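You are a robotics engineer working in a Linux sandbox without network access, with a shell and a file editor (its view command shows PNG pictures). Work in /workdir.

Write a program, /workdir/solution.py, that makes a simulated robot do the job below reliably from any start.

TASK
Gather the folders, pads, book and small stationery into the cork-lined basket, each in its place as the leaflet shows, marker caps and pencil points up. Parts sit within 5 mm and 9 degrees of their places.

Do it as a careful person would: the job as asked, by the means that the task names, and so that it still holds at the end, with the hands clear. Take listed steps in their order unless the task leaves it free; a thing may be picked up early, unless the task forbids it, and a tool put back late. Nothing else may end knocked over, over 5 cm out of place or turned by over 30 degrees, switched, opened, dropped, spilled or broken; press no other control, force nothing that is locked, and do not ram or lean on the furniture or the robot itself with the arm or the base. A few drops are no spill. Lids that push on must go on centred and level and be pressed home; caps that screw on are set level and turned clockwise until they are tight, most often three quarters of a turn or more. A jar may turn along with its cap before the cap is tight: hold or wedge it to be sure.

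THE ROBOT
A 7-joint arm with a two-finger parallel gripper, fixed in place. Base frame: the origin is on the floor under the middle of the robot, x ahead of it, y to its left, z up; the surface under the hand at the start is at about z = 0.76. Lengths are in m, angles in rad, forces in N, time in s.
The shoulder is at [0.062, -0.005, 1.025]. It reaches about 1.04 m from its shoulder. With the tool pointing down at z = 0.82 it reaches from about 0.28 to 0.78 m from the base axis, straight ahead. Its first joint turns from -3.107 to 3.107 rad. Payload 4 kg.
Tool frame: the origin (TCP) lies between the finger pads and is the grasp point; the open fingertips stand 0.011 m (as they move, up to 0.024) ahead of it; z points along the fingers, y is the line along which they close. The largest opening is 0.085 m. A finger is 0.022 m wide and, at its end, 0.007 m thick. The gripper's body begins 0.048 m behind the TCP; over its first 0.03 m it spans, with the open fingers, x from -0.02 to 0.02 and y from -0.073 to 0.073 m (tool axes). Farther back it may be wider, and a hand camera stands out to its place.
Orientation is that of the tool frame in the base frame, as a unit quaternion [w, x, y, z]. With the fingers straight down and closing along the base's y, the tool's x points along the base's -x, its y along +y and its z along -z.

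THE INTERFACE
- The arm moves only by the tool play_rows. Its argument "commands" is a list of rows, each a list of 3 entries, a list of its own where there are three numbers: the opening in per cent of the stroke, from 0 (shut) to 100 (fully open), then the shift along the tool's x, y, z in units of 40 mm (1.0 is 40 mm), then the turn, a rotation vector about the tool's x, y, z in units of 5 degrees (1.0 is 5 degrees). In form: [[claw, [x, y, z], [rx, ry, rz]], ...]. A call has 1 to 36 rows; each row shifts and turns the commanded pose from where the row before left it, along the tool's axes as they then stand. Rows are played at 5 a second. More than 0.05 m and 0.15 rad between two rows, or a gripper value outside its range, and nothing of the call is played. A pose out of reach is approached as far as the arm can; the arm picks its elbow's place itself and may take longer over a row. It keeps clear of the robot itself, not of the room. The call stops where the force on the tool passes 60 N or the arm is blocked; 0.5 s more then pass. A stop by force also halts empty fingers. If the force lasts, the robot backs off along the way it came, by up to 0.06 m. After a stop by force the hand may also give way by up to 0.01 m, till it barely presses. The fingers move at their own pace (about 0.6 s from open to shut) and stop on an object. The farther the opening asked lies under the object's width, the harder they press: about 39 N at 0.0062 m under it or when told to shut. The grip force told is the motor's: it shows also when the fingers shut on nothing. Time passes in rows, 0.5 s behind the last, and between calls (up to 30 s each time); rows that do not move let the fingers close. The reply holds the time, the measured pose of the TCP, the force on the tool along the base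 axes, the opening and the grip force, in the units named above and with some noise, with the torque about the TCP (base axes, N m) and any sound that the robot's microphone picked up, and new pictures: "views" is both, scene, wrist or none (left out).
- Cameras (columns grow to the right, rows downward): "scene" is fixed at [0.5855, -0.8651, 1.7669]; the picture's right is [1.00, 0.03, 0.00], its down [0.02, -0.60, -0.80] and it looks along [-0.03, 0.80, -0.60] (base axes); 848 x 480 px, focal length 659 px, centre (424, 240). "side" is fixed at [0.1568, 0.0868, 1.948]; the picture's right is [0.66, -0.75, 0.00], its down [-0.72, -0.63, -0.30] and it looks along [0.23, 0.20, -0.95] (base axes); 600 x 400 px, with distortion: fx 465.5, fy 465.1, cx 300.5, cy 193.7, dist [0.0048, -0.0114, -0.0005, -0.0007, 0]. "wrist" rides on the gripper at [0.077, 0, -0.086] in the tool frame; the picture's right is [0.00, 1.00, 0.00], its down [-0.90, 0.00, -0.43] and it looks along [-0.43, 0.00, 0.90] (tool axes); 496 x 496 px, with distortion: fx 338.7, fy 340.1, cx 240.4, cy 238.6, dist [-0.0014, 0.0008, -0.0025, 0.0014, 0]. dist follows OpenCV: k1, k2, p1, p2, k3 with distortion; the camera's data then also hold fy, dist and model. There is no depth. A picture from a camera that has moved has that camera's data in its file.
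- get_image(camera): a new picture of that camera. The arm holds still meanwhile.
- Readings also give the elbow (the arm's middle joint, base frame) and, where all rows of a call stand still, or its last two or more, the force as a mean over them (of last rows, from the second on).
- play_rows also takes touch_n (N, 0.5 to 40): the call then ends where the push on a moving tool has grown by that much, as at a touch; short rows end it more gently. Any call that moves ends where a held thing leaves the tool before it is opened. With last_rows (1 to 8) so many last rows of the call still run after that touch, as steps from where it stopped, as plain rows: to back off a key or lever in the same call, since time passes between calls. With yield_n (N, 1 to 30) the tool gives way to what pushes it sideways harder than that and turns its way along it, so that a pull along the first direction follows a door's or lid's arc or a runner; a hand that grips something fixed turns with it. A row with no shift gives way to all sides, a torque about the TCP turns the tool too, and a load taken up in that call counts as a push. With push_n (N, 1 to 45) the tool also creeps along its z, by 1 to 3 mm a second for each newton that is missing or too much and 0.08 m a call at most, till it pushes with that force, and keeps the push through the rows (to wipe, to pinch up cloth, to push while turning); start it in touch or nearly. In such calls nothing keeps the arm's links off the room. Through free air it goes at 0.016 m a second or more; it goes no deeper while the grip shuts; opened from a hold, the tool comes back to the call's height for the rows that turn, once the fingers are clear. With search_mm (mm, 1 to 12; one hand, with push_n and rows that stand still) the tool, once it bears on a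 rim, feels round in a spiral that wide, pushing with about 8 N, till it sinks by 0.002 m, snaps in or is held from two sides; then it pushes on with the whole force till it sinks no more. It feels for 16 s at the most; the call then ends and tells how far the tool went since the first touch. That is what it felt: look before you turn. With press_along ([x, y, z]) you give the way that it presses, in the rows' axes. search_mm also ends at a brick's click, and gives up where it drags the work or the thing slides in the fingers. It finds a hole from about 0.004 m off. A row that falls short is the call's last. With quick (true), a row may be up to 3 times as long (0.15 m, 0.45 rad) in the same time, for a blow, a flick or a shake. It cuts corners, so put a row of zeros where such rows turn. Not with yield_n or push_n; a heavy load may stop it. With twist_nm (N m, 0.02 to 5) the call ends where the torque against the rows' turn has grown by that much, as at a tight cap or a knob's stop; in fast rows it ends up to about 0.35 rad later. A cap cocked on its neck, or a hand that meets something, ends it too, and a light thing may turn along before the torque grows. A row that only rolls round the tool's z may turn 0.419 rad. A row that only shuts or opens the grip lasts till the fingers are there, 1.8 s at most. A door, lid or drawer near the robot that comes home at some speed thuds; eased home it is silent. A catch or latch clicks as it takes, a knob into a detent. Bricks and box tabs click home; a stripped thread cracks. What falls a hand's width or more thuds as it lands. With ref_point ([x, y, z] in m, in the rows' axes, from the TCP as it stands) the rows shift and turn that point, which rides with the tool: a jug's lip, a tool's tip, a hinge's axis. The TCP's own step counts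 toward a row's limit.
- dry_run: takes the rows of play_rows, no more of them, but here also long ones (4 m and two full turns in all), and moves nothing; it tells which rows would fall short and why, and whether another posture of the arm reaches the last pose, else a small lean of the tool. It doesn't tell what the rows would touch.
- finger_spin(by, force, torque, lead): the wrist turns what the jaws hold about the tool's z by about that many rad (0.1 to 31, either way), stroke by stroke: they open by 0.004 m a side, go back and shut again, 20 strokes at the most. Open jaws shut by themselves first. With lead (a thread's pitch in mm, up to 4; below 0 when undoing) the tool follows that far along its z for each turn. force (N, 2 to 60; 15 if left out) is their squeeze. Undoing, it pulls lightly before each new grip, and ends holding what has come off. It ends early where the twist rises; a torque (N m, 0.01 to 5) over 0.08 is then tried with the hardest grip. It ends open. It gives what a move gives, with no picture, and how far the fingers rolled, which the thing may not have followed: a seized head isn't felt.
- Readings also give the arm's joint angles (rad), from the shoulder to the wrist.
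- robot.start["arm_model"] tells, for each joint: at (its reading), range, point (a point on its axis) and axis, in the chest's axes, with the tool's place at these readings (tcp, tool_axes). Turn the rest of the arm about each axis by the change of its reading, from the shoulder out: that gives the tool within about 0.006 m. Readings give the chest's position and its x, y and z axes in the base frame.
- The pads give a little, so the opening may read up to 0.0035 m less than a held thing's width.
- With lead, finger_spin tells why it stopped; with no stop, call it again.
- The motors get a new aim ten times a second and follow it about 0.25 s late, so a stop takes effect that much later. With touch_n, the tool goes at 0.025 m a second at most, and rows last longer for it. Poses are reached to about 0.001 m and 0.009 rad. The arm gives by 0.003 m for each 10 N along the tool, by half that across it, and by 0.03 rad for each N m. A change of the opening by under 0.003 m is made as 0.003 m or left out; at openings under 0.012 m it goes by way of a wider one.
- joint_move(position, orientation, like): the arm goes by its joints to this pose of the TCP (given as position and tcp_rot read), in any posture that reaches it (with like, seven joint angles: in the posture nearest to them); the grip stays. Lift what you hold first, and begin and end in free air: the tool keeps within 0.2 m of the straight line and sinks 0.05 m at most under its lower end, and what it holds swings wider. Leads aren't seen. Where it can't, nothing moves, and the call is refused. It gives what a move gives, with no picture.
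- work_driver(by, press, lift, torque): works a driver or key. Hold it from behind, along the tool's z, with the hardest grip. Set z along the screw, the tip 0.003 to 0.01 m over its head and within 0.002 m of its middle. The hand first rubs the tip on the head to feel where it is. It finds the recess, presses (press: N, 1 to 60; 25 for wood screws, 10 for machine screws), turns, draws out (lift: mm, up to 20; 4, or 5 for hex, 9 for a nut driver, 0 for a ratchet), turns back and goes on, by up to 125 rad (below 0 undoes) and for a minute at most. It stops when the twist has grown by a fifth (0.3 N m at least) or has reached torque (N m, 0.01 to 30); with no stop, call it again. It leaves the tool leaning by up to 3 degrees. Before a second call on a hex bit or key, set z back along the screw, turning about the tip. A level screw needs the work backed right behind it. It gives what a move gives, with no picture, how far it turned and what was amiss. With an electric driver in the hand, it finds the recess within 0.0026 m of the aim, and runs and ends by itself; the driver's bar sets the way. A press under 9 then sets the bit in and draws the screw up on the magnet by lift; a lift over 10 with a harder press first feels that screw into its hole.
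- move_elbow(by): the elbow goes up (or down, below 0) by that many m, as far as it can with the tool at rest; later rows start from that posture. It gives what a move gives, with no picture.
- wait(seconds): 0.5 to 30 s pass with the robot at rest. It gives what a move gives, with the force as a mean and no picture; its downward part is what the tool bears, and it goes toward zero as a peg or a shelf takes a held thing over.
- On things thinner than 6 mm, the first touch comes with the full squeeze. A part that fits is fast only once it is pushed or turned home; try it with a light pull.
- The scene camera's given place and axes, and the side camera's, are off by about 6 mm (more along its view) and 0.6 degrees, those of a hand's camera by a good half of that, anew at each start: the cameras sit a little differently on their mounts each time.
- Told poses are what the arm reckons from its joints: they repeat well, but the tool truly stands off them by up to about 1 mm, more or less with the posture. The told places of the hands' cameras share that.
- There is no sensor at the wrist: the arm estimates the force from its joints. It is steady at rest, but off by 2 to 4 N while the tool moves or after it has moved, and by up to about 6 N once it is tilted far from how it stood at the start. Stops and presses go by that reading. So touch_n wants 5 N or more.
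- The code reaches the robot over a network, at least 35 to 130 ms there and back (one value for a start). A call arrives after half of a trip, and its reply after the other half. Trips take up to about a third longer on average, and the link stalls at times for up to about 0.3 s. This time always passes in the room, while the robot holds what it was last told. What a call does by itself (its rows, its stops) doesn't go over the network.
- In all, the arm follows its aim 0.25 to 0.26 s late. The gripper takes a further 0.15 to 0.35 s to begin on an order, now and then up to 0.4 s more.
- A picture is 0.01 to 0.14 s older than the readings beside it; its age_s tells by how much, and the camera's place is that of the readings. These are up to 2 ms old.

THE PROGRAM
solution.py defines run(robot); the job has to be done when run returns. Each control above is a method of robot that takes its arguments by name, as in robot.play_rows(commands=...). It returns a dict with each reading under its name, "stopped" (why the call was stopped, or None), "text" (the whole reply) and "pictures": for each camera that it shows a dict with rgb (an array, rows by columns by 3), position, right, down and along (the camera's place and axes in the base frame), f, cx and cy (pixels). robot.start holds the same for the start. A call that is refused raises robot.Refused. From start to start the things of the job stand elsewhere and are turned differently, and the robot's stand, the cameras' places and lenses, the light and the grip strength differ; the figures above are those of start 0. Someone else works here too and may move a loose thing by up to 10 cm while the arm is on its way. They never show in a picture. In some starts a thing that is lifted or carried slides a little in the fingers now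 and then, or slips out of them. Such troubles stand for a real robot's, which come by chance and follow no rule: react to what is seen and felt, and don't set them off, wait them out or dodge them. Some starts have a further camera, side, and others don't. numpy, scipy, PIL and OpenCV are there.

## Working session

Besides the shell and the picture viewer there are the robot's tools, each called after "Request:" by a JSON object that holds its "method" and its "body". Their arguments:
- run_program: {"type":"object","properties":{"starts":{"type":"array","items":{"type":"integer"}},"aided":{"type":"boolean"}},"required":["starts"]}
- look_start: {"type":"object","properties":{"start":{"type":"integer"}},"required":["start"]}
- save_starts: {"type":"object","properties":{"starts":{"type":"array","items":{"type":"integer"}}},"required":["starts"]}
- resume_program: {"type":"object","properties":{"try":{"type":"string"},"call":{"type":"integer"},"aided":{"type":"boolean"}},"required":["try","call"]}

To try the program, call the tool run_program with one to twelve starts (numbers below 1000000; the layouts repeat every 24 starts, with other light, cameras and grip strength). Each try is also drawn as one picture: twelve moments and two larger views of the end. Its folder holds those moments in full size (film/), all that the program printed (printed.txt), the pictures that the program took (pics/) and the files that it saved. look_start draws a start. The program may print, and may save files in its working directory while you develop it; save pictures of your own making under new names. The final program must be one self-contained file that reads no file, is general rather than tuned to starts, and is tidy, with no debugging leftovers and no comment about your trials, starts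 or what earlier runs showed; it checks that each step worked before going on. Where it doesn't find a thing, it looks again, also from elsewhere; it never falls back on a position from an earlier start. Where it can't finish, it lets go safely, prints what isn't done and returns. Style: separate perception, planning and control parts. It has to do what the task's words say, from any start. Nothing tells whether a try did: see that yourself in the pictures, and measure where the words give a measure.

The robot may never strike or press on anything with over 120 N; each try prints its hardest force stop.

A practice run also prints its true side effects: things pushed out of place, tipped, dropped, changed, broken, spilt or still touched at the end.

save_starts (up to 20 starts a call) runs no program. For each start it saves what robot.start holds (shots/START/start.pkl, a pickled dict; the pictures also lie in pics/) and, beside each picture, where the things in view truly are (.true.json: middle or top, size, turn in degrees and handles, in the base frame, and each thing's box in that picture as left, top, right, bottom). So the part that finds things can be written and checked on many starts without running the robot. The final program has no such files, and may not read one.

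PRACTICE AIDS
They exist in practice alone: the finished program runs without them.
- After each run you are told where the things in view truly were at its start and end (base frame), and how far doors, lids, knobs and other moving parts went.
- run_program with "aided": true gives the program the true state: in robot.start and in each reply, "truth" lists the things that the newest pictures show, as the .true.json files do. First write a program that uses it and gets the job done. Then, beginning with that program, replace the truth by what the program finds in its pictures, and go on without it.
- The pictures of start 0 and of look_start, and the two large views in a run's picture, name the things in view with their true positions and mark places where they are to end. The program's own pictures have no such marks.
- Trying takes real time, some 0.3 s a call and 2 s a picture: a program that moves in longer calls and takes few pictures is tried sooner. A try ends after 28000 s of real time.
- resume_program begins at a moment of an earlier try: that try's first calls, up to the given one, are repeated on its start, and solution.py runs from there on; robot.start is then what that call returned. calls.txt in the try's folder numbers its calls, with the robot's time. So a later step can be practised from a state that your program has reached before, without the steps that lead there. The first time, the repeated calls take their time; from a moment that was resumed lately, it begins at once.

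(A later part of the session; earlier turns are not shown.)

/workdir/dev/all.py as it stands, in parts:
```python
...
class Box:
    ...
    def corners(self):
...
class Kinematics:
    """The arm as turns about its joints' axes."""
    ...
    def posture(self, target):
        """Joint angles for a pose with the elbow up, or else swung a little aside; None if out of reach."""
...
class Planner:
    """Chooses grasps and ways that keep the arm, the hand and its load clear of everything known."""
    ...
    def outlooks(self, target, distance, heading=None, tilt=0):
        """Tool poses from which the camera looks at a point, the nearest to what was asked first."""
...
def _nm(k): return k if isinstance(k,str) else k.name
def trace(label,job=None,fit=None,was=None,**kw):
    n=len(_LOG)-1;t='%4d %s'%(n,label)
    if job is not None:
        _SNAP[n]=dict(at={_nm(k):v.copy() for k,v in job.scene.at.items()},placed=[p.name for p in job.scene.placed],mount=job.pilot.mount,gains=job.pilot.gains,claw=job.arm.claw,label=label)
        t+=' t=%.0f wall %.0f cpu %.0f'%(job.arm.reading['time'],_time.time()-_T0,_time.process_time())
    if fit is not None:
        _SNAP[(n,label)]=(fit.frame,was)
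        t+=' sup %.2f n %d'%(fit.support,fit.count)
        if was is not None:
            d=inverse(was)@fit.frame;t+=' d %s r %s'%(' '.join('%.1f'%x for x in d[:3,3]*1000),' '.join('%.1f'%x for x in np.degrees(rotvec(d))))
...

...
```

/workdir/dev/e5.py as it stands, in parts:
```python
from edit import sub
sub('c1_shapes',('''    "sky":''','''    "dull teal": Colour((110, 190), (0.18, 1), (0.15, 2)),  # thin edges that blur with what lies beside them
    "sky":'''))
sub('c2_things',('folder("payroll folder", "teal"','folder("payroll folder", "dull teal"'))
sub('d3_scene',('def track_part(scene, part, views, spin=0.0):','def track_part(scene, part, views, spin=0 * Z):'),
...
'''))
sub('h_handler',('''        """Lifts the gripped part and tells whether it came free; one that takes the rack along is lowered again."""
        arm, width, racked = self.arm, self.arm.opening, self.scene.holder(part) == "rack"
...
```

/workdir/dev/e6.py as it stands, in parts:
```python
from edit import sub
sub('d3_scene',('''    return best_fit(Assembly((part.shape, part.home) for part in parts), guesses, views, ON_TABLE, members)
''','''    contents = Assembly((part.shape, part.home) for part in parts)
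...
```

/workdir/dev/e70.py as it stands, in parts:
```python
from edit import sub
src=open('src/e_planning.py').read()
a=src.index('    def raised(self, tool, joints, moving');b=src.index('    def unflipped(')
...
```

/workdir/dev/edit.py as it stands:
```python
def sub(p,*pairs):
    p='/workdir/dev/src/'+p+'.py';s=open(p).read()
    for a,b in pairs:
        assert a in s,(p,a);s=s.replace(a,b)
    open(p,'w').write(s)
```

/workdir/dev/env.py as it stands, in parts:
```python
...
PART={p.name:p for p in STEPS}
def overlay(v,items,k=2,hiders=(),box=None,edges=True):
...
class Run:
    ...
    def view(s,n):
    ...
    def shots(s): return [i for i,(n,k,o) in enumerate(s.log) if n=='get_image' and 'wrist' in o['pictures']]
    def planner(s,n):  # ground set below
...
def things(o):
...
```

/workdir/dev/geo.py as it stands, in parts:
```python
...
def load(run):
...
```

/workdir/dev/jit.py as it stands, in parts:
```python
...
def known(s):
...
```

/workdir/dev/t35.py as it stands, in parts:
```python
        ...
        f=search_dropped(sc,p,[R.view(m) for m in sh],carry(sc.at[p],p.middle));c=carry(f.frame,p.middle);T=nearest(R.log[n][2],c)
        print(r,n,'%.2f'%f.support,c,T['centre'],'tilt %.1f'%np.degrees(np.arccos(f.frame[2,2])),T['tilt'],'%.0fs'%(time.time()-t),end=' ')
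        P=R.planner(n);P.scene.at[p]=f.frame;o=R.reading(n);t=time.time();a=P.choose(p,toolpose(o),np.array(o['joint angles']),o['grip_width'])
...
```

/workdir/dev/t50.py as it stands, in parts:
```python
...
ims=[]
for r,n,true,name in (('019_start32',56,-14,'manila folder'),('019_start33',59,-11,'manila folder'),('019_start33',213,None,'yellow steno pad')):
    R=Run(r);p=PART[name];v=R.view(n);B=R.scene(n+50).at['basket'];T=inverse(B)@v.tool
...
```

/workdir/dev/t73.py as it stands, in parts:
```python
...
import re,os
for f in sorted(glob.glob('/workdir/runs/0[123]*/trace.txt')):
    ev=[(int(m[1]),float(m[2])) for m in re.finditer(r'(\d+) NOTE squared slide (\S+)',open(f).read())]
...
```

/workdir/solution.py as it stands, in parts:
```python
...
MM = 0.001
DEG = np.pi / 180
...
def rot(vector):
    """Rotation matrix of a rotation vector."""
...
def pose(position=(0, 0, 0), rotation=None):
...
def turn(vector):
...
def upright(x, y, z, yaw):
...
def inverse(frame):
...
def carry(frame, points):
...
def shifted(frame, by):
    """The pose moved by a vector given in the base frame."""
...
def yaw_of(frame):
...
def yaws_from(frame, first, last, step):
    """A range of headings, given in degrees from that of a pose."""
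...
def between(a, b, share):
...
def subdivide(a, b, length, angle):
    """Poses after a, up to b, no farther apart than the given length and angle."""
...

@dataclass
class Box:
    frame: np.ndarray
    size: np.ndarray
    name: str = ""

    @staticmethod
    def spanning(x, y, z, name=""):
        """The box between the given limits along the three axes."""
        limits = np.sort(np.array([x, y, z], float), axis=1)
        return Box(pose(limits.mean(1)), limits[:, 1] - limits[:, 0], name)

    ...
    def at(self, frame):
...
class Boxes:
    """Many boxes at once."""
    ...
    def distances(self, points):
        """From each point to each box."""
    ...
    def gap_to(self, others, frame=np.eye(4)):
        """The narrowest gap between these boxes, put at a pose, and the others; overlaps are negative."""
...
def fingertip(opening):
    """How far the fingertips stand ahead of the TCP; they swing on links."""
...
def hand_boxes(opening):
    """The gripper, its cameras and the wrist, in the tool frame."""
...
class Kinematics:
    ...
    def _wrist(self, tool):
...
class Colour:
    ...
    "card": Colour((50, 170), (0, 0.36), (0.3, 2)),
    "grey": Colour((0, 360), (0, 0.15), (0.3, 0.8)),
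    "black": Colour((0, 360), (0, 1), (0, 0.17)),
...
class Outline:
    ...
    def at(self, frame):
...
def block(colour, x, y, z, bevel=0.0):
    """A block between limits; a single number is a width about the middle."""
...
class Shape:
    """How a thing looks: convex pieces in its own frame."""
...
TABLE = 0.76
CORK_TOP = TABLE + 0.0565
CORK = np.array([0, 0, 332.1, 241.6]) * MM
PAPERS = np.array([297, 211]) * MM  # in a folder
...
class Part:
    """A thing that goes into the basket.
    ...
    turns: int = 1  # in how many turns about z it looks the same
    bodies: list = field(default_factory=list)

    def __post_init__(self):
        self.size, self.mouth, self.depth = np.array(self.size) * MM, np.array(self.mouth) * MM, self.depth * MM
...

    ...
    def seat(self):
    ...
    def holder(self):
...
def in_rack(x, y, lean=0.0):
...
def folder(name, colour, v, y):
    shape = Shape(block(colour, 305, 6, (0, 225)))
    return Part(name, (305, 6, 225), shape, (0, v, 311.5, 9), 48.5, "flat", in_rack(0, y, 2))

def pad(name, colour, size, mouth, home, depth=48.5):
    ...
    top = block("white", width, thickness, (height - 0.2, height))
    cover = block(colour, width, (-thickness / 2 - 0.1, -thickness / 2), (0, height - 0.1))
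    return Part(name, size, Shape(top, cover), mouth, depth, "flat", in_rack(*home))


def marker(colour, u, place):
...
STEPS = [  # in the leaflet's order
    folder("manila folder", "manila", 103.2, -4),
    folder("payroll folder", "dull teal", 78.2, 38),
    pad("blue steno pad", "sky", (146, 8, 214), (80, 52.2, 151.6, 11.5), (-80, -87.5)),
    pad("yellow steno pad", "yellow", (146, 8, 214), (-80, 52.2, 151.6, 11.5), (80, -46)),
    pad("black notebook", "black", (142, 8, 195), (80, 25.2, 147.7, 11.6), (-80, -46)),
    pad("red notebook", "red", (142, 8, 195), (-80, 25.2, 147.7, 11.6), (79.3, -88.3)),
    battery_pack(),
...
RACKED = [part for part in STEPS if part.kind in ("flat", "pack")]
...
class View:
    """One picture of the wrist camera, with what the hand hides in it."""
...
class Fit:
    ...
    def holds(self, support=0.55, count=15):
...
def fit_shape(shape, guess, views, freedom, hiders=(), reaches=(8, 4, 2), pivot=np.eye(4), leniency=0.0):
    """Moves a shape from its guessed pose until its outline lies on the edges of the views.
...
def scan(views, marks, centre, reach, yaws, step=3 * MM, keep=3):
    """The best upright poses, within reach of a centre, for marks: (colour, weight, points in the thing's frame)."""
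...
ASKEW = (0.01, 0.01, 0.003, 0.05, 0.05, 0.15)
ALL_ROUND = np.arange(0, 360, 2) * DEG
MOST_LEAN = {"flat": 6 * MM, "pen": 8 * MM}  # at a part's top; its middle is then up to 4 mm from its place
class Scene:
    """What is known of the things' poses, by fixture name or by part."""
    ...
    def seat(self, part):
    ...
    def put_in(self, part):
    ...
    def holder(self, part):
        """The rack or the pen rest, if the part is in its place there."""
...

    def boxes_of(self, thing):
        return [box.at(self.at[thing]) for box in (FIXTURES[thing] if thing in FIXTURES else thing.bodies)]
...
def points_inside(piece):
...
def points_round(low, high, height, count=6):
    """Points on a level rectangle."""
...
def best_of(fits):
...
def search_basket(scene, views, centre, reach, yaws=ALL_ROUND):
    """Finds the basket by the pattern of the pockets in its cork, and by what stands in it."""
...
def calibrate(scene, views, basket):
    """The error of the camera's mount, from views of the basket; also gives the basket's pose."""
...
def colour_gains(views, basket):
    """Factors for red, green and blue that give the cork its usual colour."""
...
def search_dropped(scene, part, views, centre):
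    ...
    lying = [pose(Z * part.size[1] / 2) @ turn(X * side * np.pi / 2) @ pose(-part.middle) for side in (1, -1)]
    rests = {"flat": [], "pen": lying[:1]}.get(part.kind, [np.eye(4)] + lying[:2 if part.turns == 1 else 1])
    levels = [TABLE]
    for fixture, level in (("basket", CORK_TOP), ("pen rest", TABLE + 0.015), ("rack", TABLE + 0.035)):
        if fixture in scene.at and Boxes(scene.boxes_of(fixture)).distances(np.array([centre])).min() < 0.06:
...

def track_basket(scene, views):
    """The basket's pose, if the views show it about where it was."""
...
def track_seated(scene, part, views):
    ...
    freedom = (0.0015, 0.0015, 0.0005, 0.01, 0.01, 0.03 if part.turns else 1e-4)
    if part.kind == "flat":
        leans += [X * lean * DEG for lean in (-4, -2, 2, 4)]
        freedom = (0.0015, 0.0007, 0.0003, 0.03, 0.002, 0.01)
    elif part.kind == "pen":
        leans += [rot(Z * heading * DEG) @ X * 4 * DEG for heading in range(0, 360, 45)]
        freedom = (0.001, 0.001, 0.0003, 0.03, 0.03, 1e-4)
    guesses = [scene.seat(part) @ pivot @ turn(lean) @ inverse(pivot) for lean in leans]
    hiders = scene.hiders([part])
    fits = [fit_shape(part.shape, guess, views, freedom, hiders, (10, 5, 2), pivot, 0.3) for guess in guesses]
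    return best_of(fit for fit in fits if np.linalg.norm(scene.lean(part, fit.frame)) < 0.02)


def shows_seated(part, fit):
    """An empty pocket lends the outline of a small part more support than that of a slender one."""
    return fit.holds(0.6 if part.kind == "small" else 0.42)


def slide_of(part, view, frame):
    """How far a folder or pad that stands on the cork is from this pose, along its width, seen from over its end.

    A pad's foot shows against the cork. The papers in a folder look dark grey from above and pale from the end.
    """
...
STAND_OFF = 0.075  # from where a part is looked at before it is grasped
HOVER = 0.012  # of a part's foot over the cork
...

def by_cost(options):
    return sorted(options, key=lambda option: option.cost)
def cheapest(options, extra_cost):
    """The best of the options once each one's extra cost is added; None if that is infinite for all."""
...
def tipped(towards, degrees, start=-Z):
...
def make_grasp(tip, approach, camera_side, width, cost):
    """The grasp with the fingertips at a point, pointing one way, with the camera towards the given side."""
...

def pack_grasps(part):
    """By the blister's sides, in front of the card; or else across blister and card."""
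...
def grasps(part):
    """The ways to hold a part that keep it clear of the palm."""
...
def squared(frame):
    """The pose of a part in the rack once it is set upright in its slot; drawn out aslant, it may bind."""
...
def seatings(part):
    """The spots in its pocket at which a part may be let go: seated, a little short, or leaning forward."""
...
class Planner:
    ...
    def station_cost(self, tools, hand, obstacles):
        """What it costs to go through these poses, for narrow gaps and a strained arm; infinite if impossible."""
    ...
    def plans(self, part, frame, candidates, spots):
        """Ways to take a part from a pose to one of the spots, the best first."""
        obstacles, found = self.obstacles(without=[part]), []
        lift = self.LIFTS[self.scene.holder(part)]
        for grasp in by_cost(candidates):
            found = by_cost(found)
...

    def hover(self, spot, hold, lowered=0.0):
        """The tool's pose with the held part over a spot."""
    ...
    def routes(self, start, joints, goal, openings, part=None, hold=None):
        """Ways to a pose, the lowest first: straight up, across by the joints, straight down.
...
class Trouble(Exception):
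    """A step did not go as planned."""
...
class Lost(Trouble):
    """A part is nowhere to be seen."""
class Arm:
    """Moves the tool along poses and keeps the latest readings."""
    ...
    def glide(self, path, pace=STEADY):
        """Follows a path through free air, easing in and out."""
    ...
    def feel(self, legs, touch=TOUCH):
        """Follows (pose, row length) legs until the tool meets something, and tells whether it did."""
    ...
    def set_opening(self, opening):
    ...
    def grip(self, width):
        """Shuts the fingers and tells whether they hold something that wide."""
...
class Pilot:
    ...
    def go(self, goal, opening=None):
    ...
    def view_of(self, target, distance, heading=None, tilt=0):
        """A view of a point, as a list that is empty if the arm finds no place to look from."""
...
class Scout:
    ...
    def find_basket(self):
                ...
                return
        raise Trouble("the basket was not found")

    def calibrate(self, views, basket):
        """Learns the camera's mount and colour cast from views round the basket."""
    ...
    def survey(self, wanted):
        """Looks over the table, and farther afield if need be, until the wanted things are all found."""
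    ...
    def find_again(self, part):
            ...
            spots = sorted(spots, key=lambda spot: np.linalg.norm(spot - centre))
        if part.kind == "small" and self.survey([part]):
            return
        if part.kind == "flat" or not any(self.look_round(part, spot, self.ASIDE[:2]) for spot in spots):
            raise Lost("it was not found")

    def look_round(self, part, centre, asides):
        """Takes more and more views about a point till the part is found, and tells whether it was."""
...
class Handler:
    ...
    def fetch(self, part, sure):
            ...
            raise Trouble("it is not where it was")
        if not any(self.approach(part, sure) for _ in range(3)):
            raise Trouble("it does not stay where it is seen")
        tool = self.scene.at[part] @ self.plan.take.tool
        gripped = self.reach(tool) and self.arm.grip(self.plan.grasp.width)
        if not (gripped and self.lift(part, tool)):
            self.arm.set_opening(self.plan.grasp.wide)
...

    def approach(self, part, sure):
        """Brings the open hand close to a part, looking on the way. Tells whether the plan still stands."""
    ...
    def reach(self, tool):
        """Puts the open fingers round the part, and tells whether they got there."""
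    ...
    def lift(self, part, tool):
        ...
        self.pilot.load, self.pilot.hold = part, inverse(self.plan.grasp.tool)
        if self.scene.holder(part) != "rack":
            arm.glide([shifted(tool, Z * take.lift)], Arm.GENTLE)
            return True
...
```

View /workdir/dev/m.png

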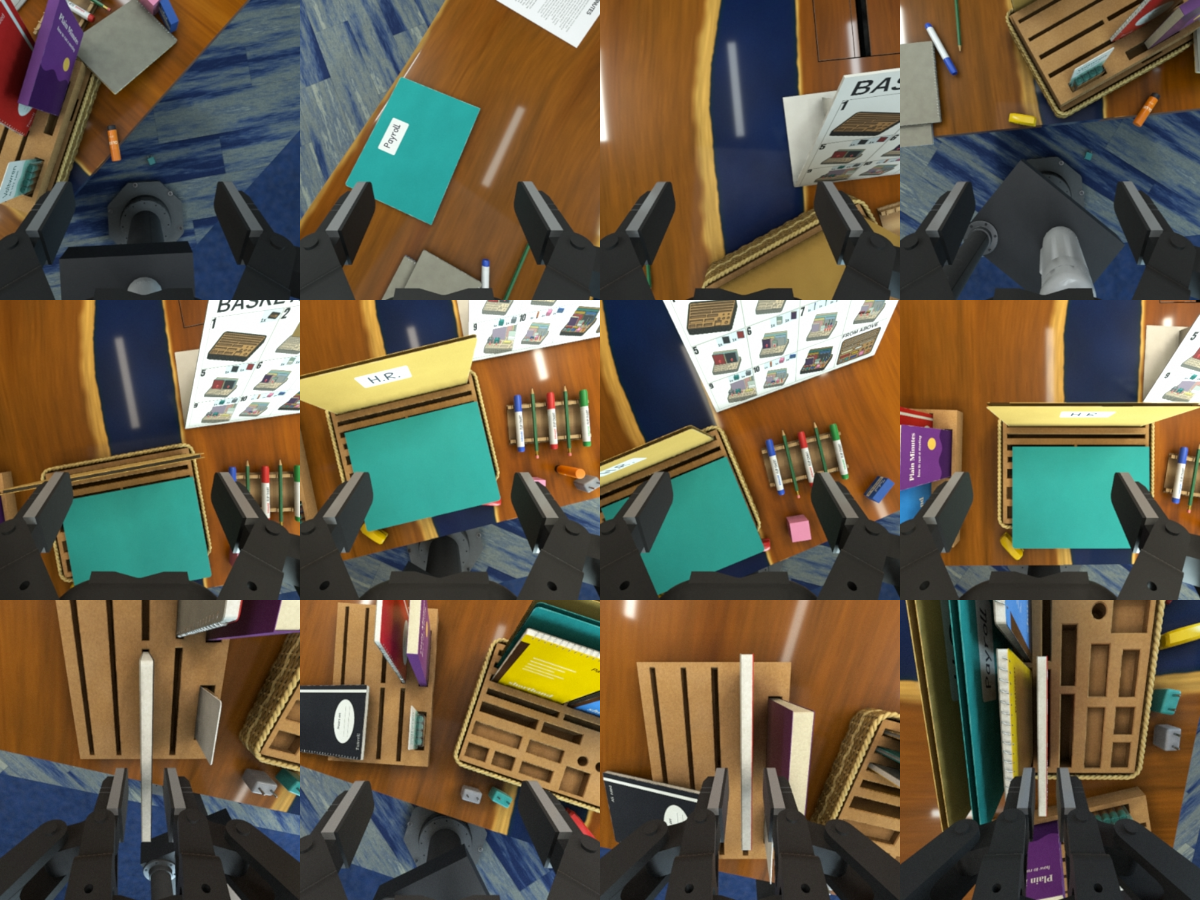

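```bash
cd /workdir/dev && cp -r src src_031 && cp ../solution.py final_031.py && python3 - <<'E'
import cv2,numpy as np
im=cv2.imread('/workdir/runs/018_start105/pics/989_wrist.png');h=cv2.cvtColor(im.astype(np.float32)/255,cv2.COLOR_BGR2HSV);print(h[60:100,190:230].reshape(-1,3).mean(0))
im=cv2.imread('/workdir/runs/018_start105/pics/992_wrist.png');h=cv2.cvtColor(im.astype(np.float32)/255,cv2.COLOR_BGR2HSV);print(h[440:470,210:250].reshape(-1,3).mean(0))
from edit import sub
sub('c1_shapes',('''    "grey": Colour(''','''    "board": Colour((20, 70), (0.03, 0.33), (0.25, 0.8)),
    "grey": Colour('''))
sub('c2_things',('''CORK_TOP = TABLE + 0.0565
''','''RACK_TOP, CORK_TOP = TABLE + 0.035, TABLE + 0.0565
LEVELS = (TABLE, RACK_TOP, CORK_TOP)
'''),
('''    bodies: list = field(default_factory=list)
''','''    bodies: list = field(default_factory=list)
    rear: Shape = None  # how a folder or pad looks from behind
'''),
('''"flat", in_rack(0, y, 2))''','''"flat", in_rack(0, y, 2), rear=shape)'''),
('''    cover = block(colour, width, (-thickness / 2 - 0.1, -thickness / 2), (0, height - 0.1))
    return Part(name, size, Shape(top, cover), mouth, depth, "flat", in_rack(*home))
''','''    cover = block(colour, width, (-thickness / 2 - 0.1, -thickness / 2), (0, height - 0.1))
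    back = block("board" if "steno" in name else colour, width, (thickness / 2, thickness / 2 + 0.1), (0, height - 0.1))
    return Part(name, size, Shape(top, cover), mouth, depth, "flat", in_rack(*home), rear=Shape(top, back))
'''))
sub('d3_scene',('''    def boxes_of(self, thing):''','''    def fallen(self, part):
        return part.kind == "flat" and self.holder(part) is None

    def boxes_of(self, thing):'''),
('''("rack", TABLE + 0.035)):''','''("rack", RACK_TOP)):'''),
('''def track_basket(scene, views):''','''def search_fallen(scene, part, views):
    """Finds a folder or pad that stands, leans or lies with its foot about where it was last known."""
    was, (width, thickness, height), guesses = scene.at[part], part.size, []
    for tilt, level in itertools.product(np.linspace(-90, 90, 14) * DEG, LEVELS):
        shape, rest = part.shape if tilt < 0 else part.rear, pose(Z * thickness / 2 * abs(np.sin(tilt)), rot(X * tilt))
        marks = [(piece.colour, 0.4 * np.cos(tilt), carry(rest, points_inside(piece))) for piece in shape.pieces[:-1]]
        for sign in (1, -1):
            inset, face = sign * 9 * MM, np.sign(tilt) * thickness / 2
            border = points_round((inset - width / 2, inset), (width / 2 - inset, height - inset), face)
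            marks.append((shape.pieces[-1].colour, sign, carry(rest, border[:, [0, 2, 1]])))
        (score, foot), = scan(views, marks, np.r_[was[:2, 3], level], 0.18, yaws_from(was, -76, 76, 4), 5 * MM, 1)
        guesses.append((score - np.linalg.norm((foot - was)[:2, 3]) / 2, shape, foot @ rest))
    hiders = scene.hiders([part])
    fits = [fit_shape(shape, guess, views, ADRIFT, hiders, (16, 10, 6, 3, 2), pose(part.middle), 0.3)
            for _, shape, guess in sorted(guesses, key=lambda guess: -guess[0])[:10]]
    return max(fits, key=lambda fit: fit.support * min(1, fit.count / 100) - np.linalg.norm((fit.frame - was)[:2, 3]))


def track_basket(scene, views):'''),
('''ALL_ROUND =''','''ADRIFT = (0.015, 0.015, 0.015, 0.15, 0.1, 0.1)
ALL_ROUND ='''),
('''    rests = {"flat": [], "pen": lying[:1]}.get(part.kind, [np.eye(4)] + lying[:2 if part.turns == 1 else 1])
''','''    rests = {"flat": [], "pen": lying[:1]}.get(part.kind, [np.eye(4)] + lying[:2 if part.turns == 1 else 1])
'''))
sub('e_planning',('''def by_cost(options):''','''@dataclass
class Righting:
    """How the fingers get hold of a fallen folder or pad and on to a grasp; the tool's poses are in its frame."""

    take: np.ndarray
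    opening: float
    slide: list  # from the hold by which it is stood up to the grasp
    cost: float


def by_cost(options):'''),
('''def pack_grasps(part):''','''def rightings(part, grasp):
    """Holds on the top or a side edge. The hand may come at a slant to the part, with one finger under its edge."""
    side, end = np.sign(grasp.tool[0, 0]), part.size[0] / 2 - 0.022
    places = [(0, 0.022), *itertools.product((end, -end), (0.015, 0.022, 0.05, 0.08, 0.11))]
    contact = pose(Z * (fingertip(grasp.width) - 0.01))
    for (x, depth), tilt in itertools.product(places, range(-100, 101, 20)):
        tip = X * x + Z * (part.size[2] - depth)
        hold = make_grasp(tip, tipped(side * X, tilt), tipped(Z, tilt, side * X), grasp.width, 0).tool
        slide = [hold, shifted(hold, Z * (depth - 0.022)), shifted(grasp.tool, X * (x - grasp.tool[0, 3])), grasp.tool]
        for slant in np.array([0, 12, -12, 24, -24, 34, -34]) * DEG:
            cost = abs(slant) * 5 + abs(depth - 0.022) * 30 + abs(tilt) / 90 + abs(x) * 20
            take = hold @ contact @ turn(X * slant) @ inverse(contact)
            yield Righting(take, grasp.wide + 0.04 * abs(np.tan(slant)), slide, cost)


def pack_grasps(part):'''),
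('''        lift = self.LIFTS[self.scene.holder(part)]
        for grasp in by_cost(candidates):''','''        lift = self.LIFTS["rack" if part.kind == "flat" else self.scene.holder(part)]
        for grasp in by_cost(candidates):'''),
('''    def hover(self, spot, hold, lowered=0.0):''','''    def footings(self, part):
        """Poses at which a fallen folder or pad can stand close to where its foot is, the nearest first."""
        scene, frame = self.scene, self.scene.at[part]
        if frame[2, 2] > np.cos(6 * DEG):
            yield squared(frame)
            return
        obstacles, body = self.obstacles(without=[part]), Boxes(part.bodies)
        slots = [inverse(slot) for other in RACKED for slot in (scene.at["rack"] @ other.home, scene.seat(other))]
        shifts = sorted(itertools.product((0, 20, -20, 40, -40), range(-80, 81, 4), [0]), key=np.linalg.norm)
        for shift, level in itertools.product(shifts, LEVELS):
            standing = upright(*frame[:2, 3], level, yaw_of(frame)) @ pose(np.array(shift) * MM)
            feet = carry(standing, [(side * part.size[0] / 4, aside, 0) for side in (-1, 1) for aside in (-0.01, 0.01)])
            borne = obstacles.distances(feet).min(1).max() < MM
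            if borne and body.gap_to(obstacles, shifted(standing, Z * HOVER)) > 7 * MM:
                if all(np.abs(carry(slot, feet)[:, 1]).max() > 0.022 for slot in slots):
                    yield standing

    def choose_righting(self, part, tool, joints, opening):
        """For a fallen folder or pad: its poses as it is stood up, the hand's part in that, and the plan from there."""
        frame, obstacles, all_things = self.scene.at[part], self.obstacles(without=[part]), self.obstacles()

        def cost(righting, swing, grasp):
            backs = [frame @ righting.take @ pose(-Z * back) for back in (STAND_OFF, 0.045, 0.02, 0)]
            hand = Boxes(hand_boxes(righting.opening))
            if any(hand.gap_to(all_things, back) < 2 * MM for back in backs[::-1]):
                return np.inf
            stops = [backs[-1]] + [stage @ righting.slide[0] for stage in swing] + list(swing[-1] @ righting.slide[1:])
            tools = backs + [step for ends in itertools.pairwise(stops) for step in subdivide(*ends, 0.03, 0.25)]
            total = self.station_cost(tools, Boxes(hand_boxes(grasp.ajar)), obstacles)
            open_way = total < np.inf and any(self.routes(tool, joints, backs[0], (opening, righting.opening)))
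            return total if open_way else np.inf

        for standing in itertools.islice(self.footings(part), 0, 18, 6):
            swing = [shifted(between(frame, standing, k / 5), Z * 4 * MM) for k in range(1, 6)] + [standing]
            found = []
            for side in (1, -1):
                candidates = [grasp for grasp in grasps(part) if side * grasp.tool[0, 0] > 0]
                plan = next(self.plans(part, standing, candidates, seatings(part)), None)
                righting = plan and cheapest(rightings(part, plan.grasp), lambda way: cost(way, swing, plan.grasp))
                found += [(swing, righting, plan)] if righting else []
            if found:
                return min(found, key=lambda way: way[1].cost + way[2].cost)
        return None, None, None

    def hover(self, spot, hold, lowered=0.0):'''))
sub('g_scout',('''        if part.kind == "small" and self.survey([part]):
            return
        if part.kind == "flat" or not any(self.look_round(part, spot, self.ASIDE[:2]) for spot in spots):
            raise Lost("it was not found")
''','''        if part.kind == "flat":
            found = part in scene.at and self.find_fallen(part)
        else:
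            found = part.kind == "small" and self.survey([part])
            found = found or any(self.look_round(part, spot, self.ASIDE[:2]) for spot in spots)
        if not found:
            raise Lost("it was not found")

    def find_fallen(self, part):
        """Looks for a folder or pad from high up, then from nearer. Tells whether it was found."""
        scene = self.scene
        for distance, support in ((0.5, 0.35), (0.38, 0.45)):
            centre = carry(scene.at[part], part.middle)
            views = [view for aside in self.ASIDE for view in self.pilot.view_of(centre + aside, distance)]
            found = search_fallen(scene, part, views) if views else best_of([])
            trace("fallen", fit=found, was=scene.at[part])  #DEV
            if not found.holds(support, 60):
                return False
            scene.at[part] = found.frame
        return True
'''))
sub('h_handler',('''        if not any(self.approach(part, sure) for _ in range(3)):
            raise Trouble("it does not stay where it is seen")
        tool = self.scene.at[part] @ self.plan.take.tool
        gripped = self.reach(tool) and self.arm.grip(self.plan.grasp.width)
''','''        fallen = self.scene.fallen(part)
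        if fallen:
            self.stand_up(part)
        elif not any(self.approach(part, sure) for _ in range(3)):
            raise Trouble("it does not stay where it is seen")
        tool = self.scene.at[part] @ self.plan.take.tool
        gripped = (fallen or self.reach(tool)) and self.arm.grip(self.plan.grasp.width)
'''),
('''    def approach(self, part, sure):''','''    def stand_up(self, part):
        """Takes a fallen folder or pad by a free edge, stands it on its foot and slides the fingers to its top."""
        arm = self.arm
        swing, righting, self.plan = self.planner.choose_righting(part, arm.aim, arm.joints, arm.opening)
        if righting is None:
            raise Trouble("there is no way to stand it up")
        trace("NOTE righting", cost=righting.cost, opening=righting.opening * 1000, hold=righting.slide[0][:3, 2:] * 100)  #DEV
        take = self.scene.at[part] @ righting.take
        self.pilot.go(take @ pose(-Z * STAND_OFF), righting.opening)
        if arm.feel([(take, 3 * MM)]):
            arm.glide([take @ pose(-Z * STAND_OFF)], Arm.GENTLE)
            raise Trouble("the fingers did not get round it")
        arm.set_opening(0)
        arm.robot.get_image(camera="scene")  #DEV
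        arm.glide([stage @ righting.slide[0] for stage in swing[:-1]], Arm.GENTLE)
        arm.feel([(shifted(swing[-1] @ righting.slide[0], -Z * 2 * MM), MM)], 6)
        arm.robot.get_image(camera="scene")  #DEV
        trace("NOTE stood", width=arm.opening * 1000)  #DEV
        if arm.grip(self.plan.grasp.width):
            self.scene.at[part] = swing[-1]
            arm.set_opening(self.plan.grasp.ajar)
            arm.glide(swing[-1] @ righting.slide[1:], Arm.GENTLE)
        else:
            raise Trouble("the fingers did not get hold of it")

    def approach(self, part, sure):'''),
('''        if self.scene.holder(part) != "rack":
            arm.glide([shifted(tool, Z * take.lift)], Arm.GENTLE)''','''        if part.kind != "flat" and self.scene.holder(part) != "rack":
            arm.glide([shifted(tool, Z * take.lift)], Arm.GENTLE)'''))
E
cat > t80.py <<'E'
from env import *
import sys
def loadpic(f):
    p=json.load(open(f[:-4]+'.json'));p['rgb']=cv2.imread(f)[:,:,::-1];return p
def unaided(run,rack,basket,placed,name,was):
    fs=sorted(glob.glob(f'/workdir/runs/{run}/pics/*_wrist.png'))
    sc=Scene();sc.at['basket']=basket
    vs=[View(loadpic(f),0.085) for f in fs[:6]]
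    for n in range(1,4):
        found=search_basket(sc,[vs[n]],basket[:3,3],0.1)
        if found.holds(.75,200): break
    try:
        mount,found=calibrate(sc,vs[n:n+5] if False else [View(loadpic(f),0.085) for f in fs[n:n+5]],found.frame)
    except Exception as e: print(e)
    sc.at['basket']=found.frame;print('basket',found.support,found.frame[:3,3])
    vs=[View(loadpic(f),0.085,mount) for f in fs[n:n+5]];gains=colour_gains(vs,found.frame)
    sc.at['rack']=rack
    for p in RACKED: sc.at[p]=rack@p.home
    for p in STEPS[:placed]: sc.put_in(p)
    part=PART[name];sc.at[part]=was(sc,part)
    return sc,part,[View(loadpic(f),0.085,mount,gains) for f in fs[-4:]]
def rk(x,y,a): return upright(x,y,TABLE,a*DEG)@pose(Y*-0.0)
cases={}
def bk(x,y): return upright(x,y,CORK_TOP,-45*DEG)@pose(-Y*.1032)
cases[137]=unaided('031_start137',rk(.133,.663,60),bk(.519,.477),3,'yellow steno pad',lambda sc,p:shifted(sc.seat(p),-Z*.008))
cases[140]=unaided('031_start140',rk(.156,.691,31),bk(.518,.475),7,'book',lambda sc,p:sc.at['rack']@p.home@pose((-.03,-.04,-.005)))
cases[132]=unaided('031_start132',rk(.227,.637,41),bk(.52,.405),5,'red notebook',lambda sc,p:sc.at['rack']@p.home)
for key,r,name in ((65,'030_start65','black notebook'),(32,'019_start32','payroll folder')):
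    R=Run(r);L=open(R.d+'/trace.txt').read().split('\n')
    n=int(next(l for l in L if 'TROUBLE' in l and 'not found' in l).split()[0]);sh=[i for i in R.shots() if i<=n][-4:]
    sc=R.scene(n);part=PART[name]
    if key==32: sc.at[part]=sc.seat(part)
    cases[key]=(sc,part,[R.view(i) for i in sh]);print(key,[ (t['name'],t['centre']) for t in things(R.log[sh[-1]][2]) if name.split()[-1] in t['name']])
out=[];res={}
for key,(sc,part,vs) in cases.items():
    t=time.time();f=search_fallen(sc,part,vs)
    print(key,'sup %.2f n %d'%(f.support,f.count),'mid',carry(f.frame,part.middle),'foot',f.frame[:3,3],'tilt %.1f'%np.degrees(np.arccos(f.frame[2,2])),'yaw %.1f'%np.degrees(yaw_of(f.frame)),'roll %.1f'%np.degrees(f.frame[2,0]),'%.1fs'%(time.time()-t))
    out.append(np.hstack([cv2.resize(overlay(v,[(part.shape,f.frame)]),(340,340),interpolation=cv2.INTER_AREA) for v in vs]))
    sc.at[part]=f.frame;res[key]=({_nm(k):v for k,v in sc.at.items()},[p.name for p in sc.placed],part.name)
pickle.dump(res,open('fallen.pkl','wb'))
cv2.imwrite('m.png',np.vstack(out))
E
python3 t80.py
```

```text
[85.2894      0.09125873  0.5093117 ]
[64.77824     0.11328103  0.55823916]
basket 0.9855388272583201 [0.4451 0.4039 0.8165]
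basket 0.983960396039604 [0.4456 0.4035 0.8165]
basket 0.9875968992248062 [0.446  0.332  0.8165]
65 [('spiral notebook', [0.249, 0.688, 0.862]), ('spiral notebook', [0.038, 0.625, 0.797])]
32 [('manila folder', [0.557, 0.443, 0.88]), ('payroll folder', [0.446, 0.318, 0.824])]
137 sup 0.70 n 217 mid [0.4159 0.4698 0.876 ] foot [0.3724 0.41   0.7987] tilt 43.7 yaw -29.9 roll -5.9 5.4s
Traceback (most recent call last):
  File "/workdir/dev/t80.py", line 39, in <module>
    sc.at[part]=f.frame;res[key]=({_nm(k):v for k,v in sc.at.items()},[p.name for p in sc.placed],part.name)
                                   ^^^
NameError: name '_nm' is not defined
```

View /workdir/dev/m.png

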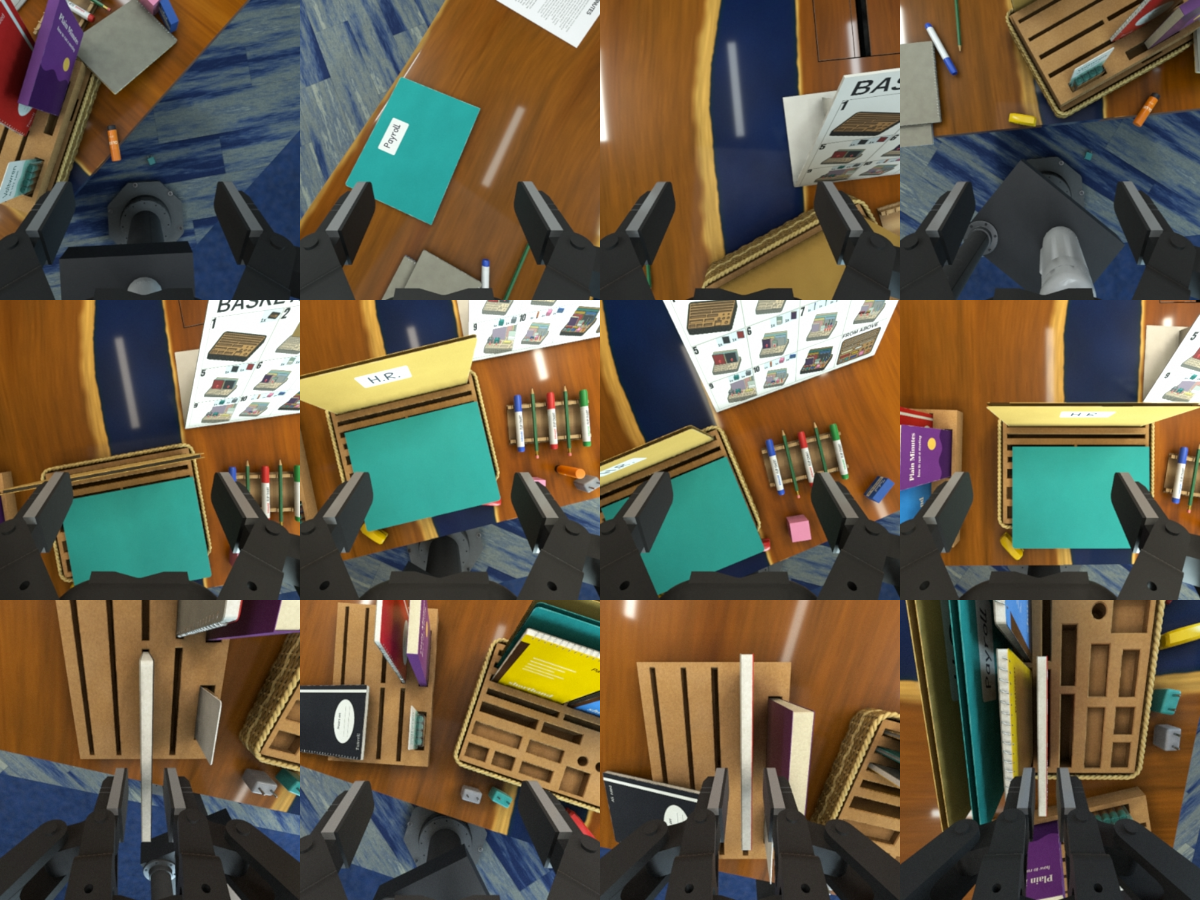

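```bash
cd /workdir/dev && python3 - <<'E'
from edit import sub
sub('c1_shapes',('''    "board": Colour((20, 70), (0.03, 0.33), (0.25, 0.8)),
''',''))
sub('c2_things',('''    rear: Shape = None  # how a folder or pad looks from behind
''','''    faces: tuple = ()  # how a fallen folder or pad looks from the front and from behind
'''),
('''rear=shape)''','''faces=(shape, shape))'''),
('''    cover = block(colour, width, (-thickness / 2 - 0.1, -thickness / 2), (0, height - 0.1))
    back = block("board" if "steno" in name else colour, width, (thickness / 2, thickness / 2 + 0.1), (0, height - 0.1))
    return Part(name, size, Shape(top, cover), mouth, depth, "flat", in_rack(*home), rear=Shape(top, back))
''','''    spine, backing = (14.5, "grey") if "steno" in name else (0, colour)

    def covered(hue, side, inset=0):
        span, layer = (inset - width / 2, width / 2), sorted(side * (thickness / 2 + out) for out in (0, 0.1))
        return Shape(top, block(hue, span, layer, (0, height - 0.1)))

    faces = covered(colour, -1, spine), covered(backing, 1)
    return Part(name, size, covered(colour, -1), mouth, depth, "flat", in_rack(*home), faces=faces)
'''))
sub('d3_scene',('''    was, (width, thickness, height), guesses = scene.at[part], part.size, []
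    for tilt, level in itertools.product(np.linspace(-90, 90, 14) * DEG, LEVELS):
        shape, rest = part.shape if tilt < 0 else part.rear, pose(Z * thickness / 2 * abs(np.sin(tilt)), rot(X * tilt))
        marks = [(piece.colour, 0.4 * np.cos(tilt), carry(rest, points_inside(piece))) for piece in shape.pieces[:-1]]
        for sign in (1, -1):
            inset, face = sign * 9 * MM, np.sign(tilt) * thickness / 2
            border = points_round((inset - width / 2, inset), (width / 2 - inset, height - inset), face)
            marks.append((shape.pieces[-1].colour, sign, carry(rest, border[:, [0, 2, 1]])))
''','''    was, half, guesses = scene.at[part], part.size[1] / 2, []
    for tilt, level in itertools.product(np.linspace(-90, 90, 14) * DEG, LEVELS):
        shape, rest = part.faces[int(tilt > 0)], pose(Z * half * abs(np.sin(tilt)), rot(X * tilt))
        *tops, cover = shape.pieces
        marks = [(top.colour, 0.4 * np.cos(tilt), carry(rest, points_inside(top))) for top in tops]
        low, high = cover.corners.min(0)[::2], cover.corners.max(0)[::2]
        for sign in (1, -1):
            border = points_round(low + sign * 9 * MM, high - sign * 9 * MM, np.sign(tilt) * half)
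            marks.append((cover.colour, sign, carry(rest, border[:, [0, 2, 1]])))
'''))
E
sed -i 's/{_nm(k):v/{getattr(k,"name",k):v/; s/\[(part.shape,f.frame)\]/[(part.faces[0],f.frame)]/' t80.py; python3 t80.py
```

```text
basket 0.9855388272583201 [0.4451 0.4039 0.8165]
basket 0.983960396039604 [0.4456 0.4035 0.8165]
basket 0.9875968992248062 [0.446  0.332  0.8165]
65 [('spiral notebook', [0.249, 0.688, 0.862]), ('spiral notebook', [0.038, 0.625, 0.797])]
32 [('manila folder', [0.557, 0.443, 0.88]), ('payroll folder', [0.446, 0.318, 0.824])]
137 sup 0.72 n 360 mid [0.3989 0.466  0.8987] foot [0.3558 0.4069 0.8206] tilt 43.1 yaw -43.7 roll 7.1 5.5s
140 sup 0.64 n 383 mid [0.2464 0.5379 0.8475] foot [0.2454 0.5399 0.76  ] tilt 1.5 yaw 31.4 roll 0.1 4.9s
132 sup 0.79 n 460 mid [0.2499 0.6766 0.8   ] foot [0.3114 0.6009 0.7985] tilt 89.1 yaw 39.1 roll 0.2 5.4s
65 sup 0.71 n 485 mid [0.0368 0.6248 0.7956] foot [0.1147 0.5767 0.8292] tilt 110.1 yaw 58.6 roll 0.8 5.8s
32 sup 0.94 n 471 mid [0.4473 0.3185 0.8248] foot [0.5276 0.3973 0.8222] tilt 88.7 yaw -45.5 roll -0.1 5.4s
```

View /workdir/dev/m.png

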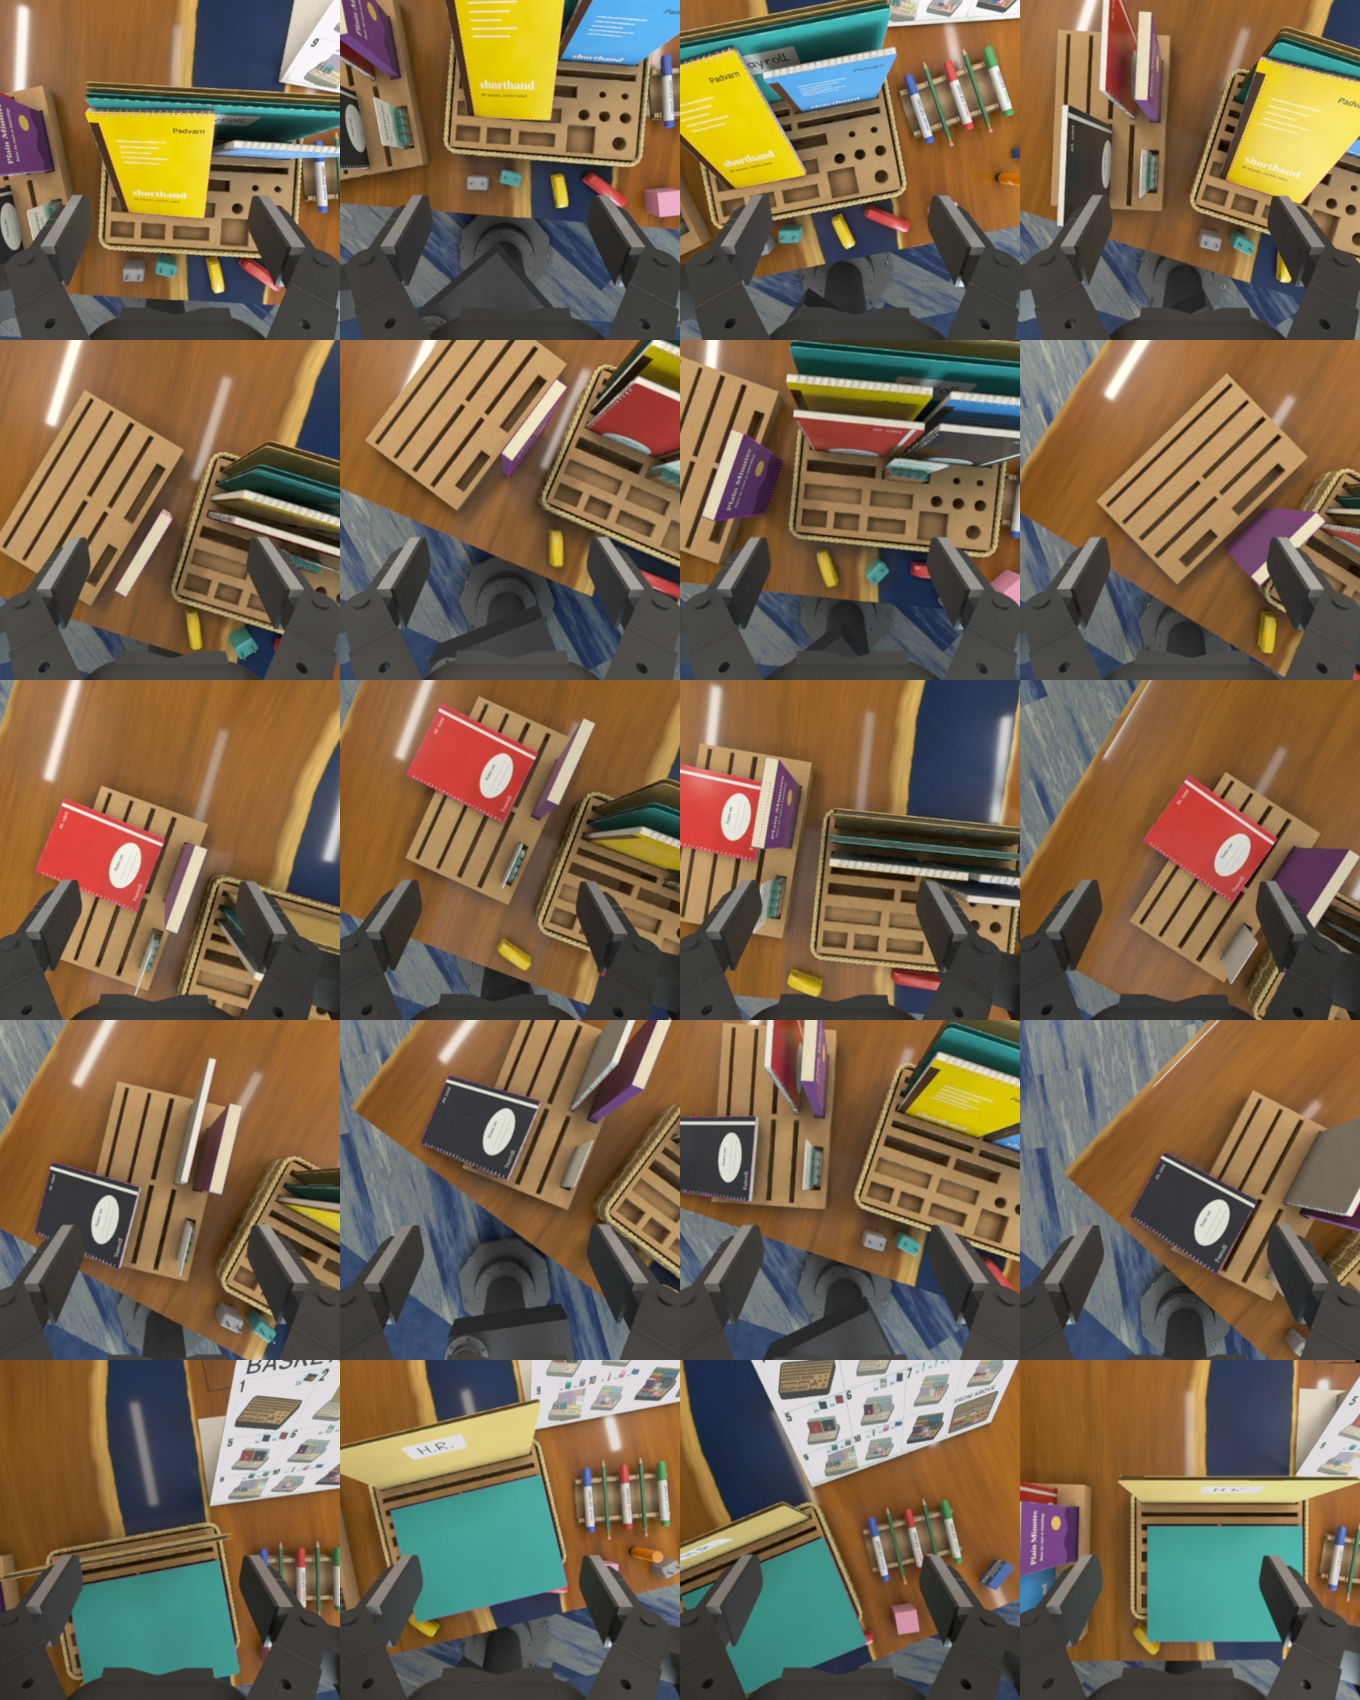

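```bash
cd /workdir/dev && cat > t81.py <<'E'
from env import *
res=pickle.load(open('fallen.pkl','rb'))
st={137:'027_start41',140:'027_start44',132:'027_start36',65:'030_start65',32:'019_start32'}
for key,(at,placed,name) in res.items():
    R=Run(st[key]);k=Kinematics(R.log[0][2]);sc=Scene()
    if key>100:
        m=R.marks[0];sc.at=R.scene(m+1).at
    sc.at.update({PART.get(n,n):f for n,f in at.items()});sc.placed={PART[n] for n in placed};sc.ground=True
    P=Planner(k,sc);part=PART[name];t=time.time()
    tool=next(P.outlooks(carry(sc.at[part],part.middle),.38));j=k.posture(tool)
    fs=list(P.footings(part));print(key,'footings',len(fs),fs and (fs[0]-sc.at[part])[:3,3]*1000)
    swing,r,plan=P.choose_righting(part,tool,j,.085)
    if r: print('  cost %.1f'%r.cost,'open %.0f'%(r.opening*1000),'hold',r.slide[0][:3,3]*1000,'appr',r.slide[0][:3,2],'plan %.1f'%plan.cost,'world appr',(sc.at[part]@r.take)[:3,2],'foot shift',(swing[-1]-sc.at[part])[:3,3]*1000)
    print('  %.1fs'%(time.time()-t))
E
python3 t81.py
```

```text
137 footings 145 [ 0.      0.     -4.1071]
  10.8s
140 footings 1 [ 0.1798 -0.3498 -0.0052]
  cost 0.0 open 30 hold [  0.      0.    177.454] appr [ 0.  0. -1.] plan 3.1 world appr [-0.012   0.0233 -0.9997] foot shift [ 0.1798 -0.3498 -0.0052]
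  1.6s
132 footings 64 [-5.0431  6.2103 -3.5119]
  cost 7.2 open 49 hold [-70.1959   0.     185.2374] appr [ 0.866  0.    -0.5  ] plan 4.7 world appr [ 0.8143  0.1386 -0.5636] foot shift [-5.0431  6.2103 -3.5119]
  4.7s
65 footings 88 [  0.       0.     -34.1525]
  10.0s
32 footings 35 [-11.4207 -11.2057  -5.7202]
  cost 6.0 open 29 hold [138.8578   0.     232.9629] appr [-0.342  -0.     -0.9397] plan 1.9 world appr [ 0.4179  0.8795 -0.2279] foot shift [-34.2622 -33.617   -5.7202]
  9.3s
```

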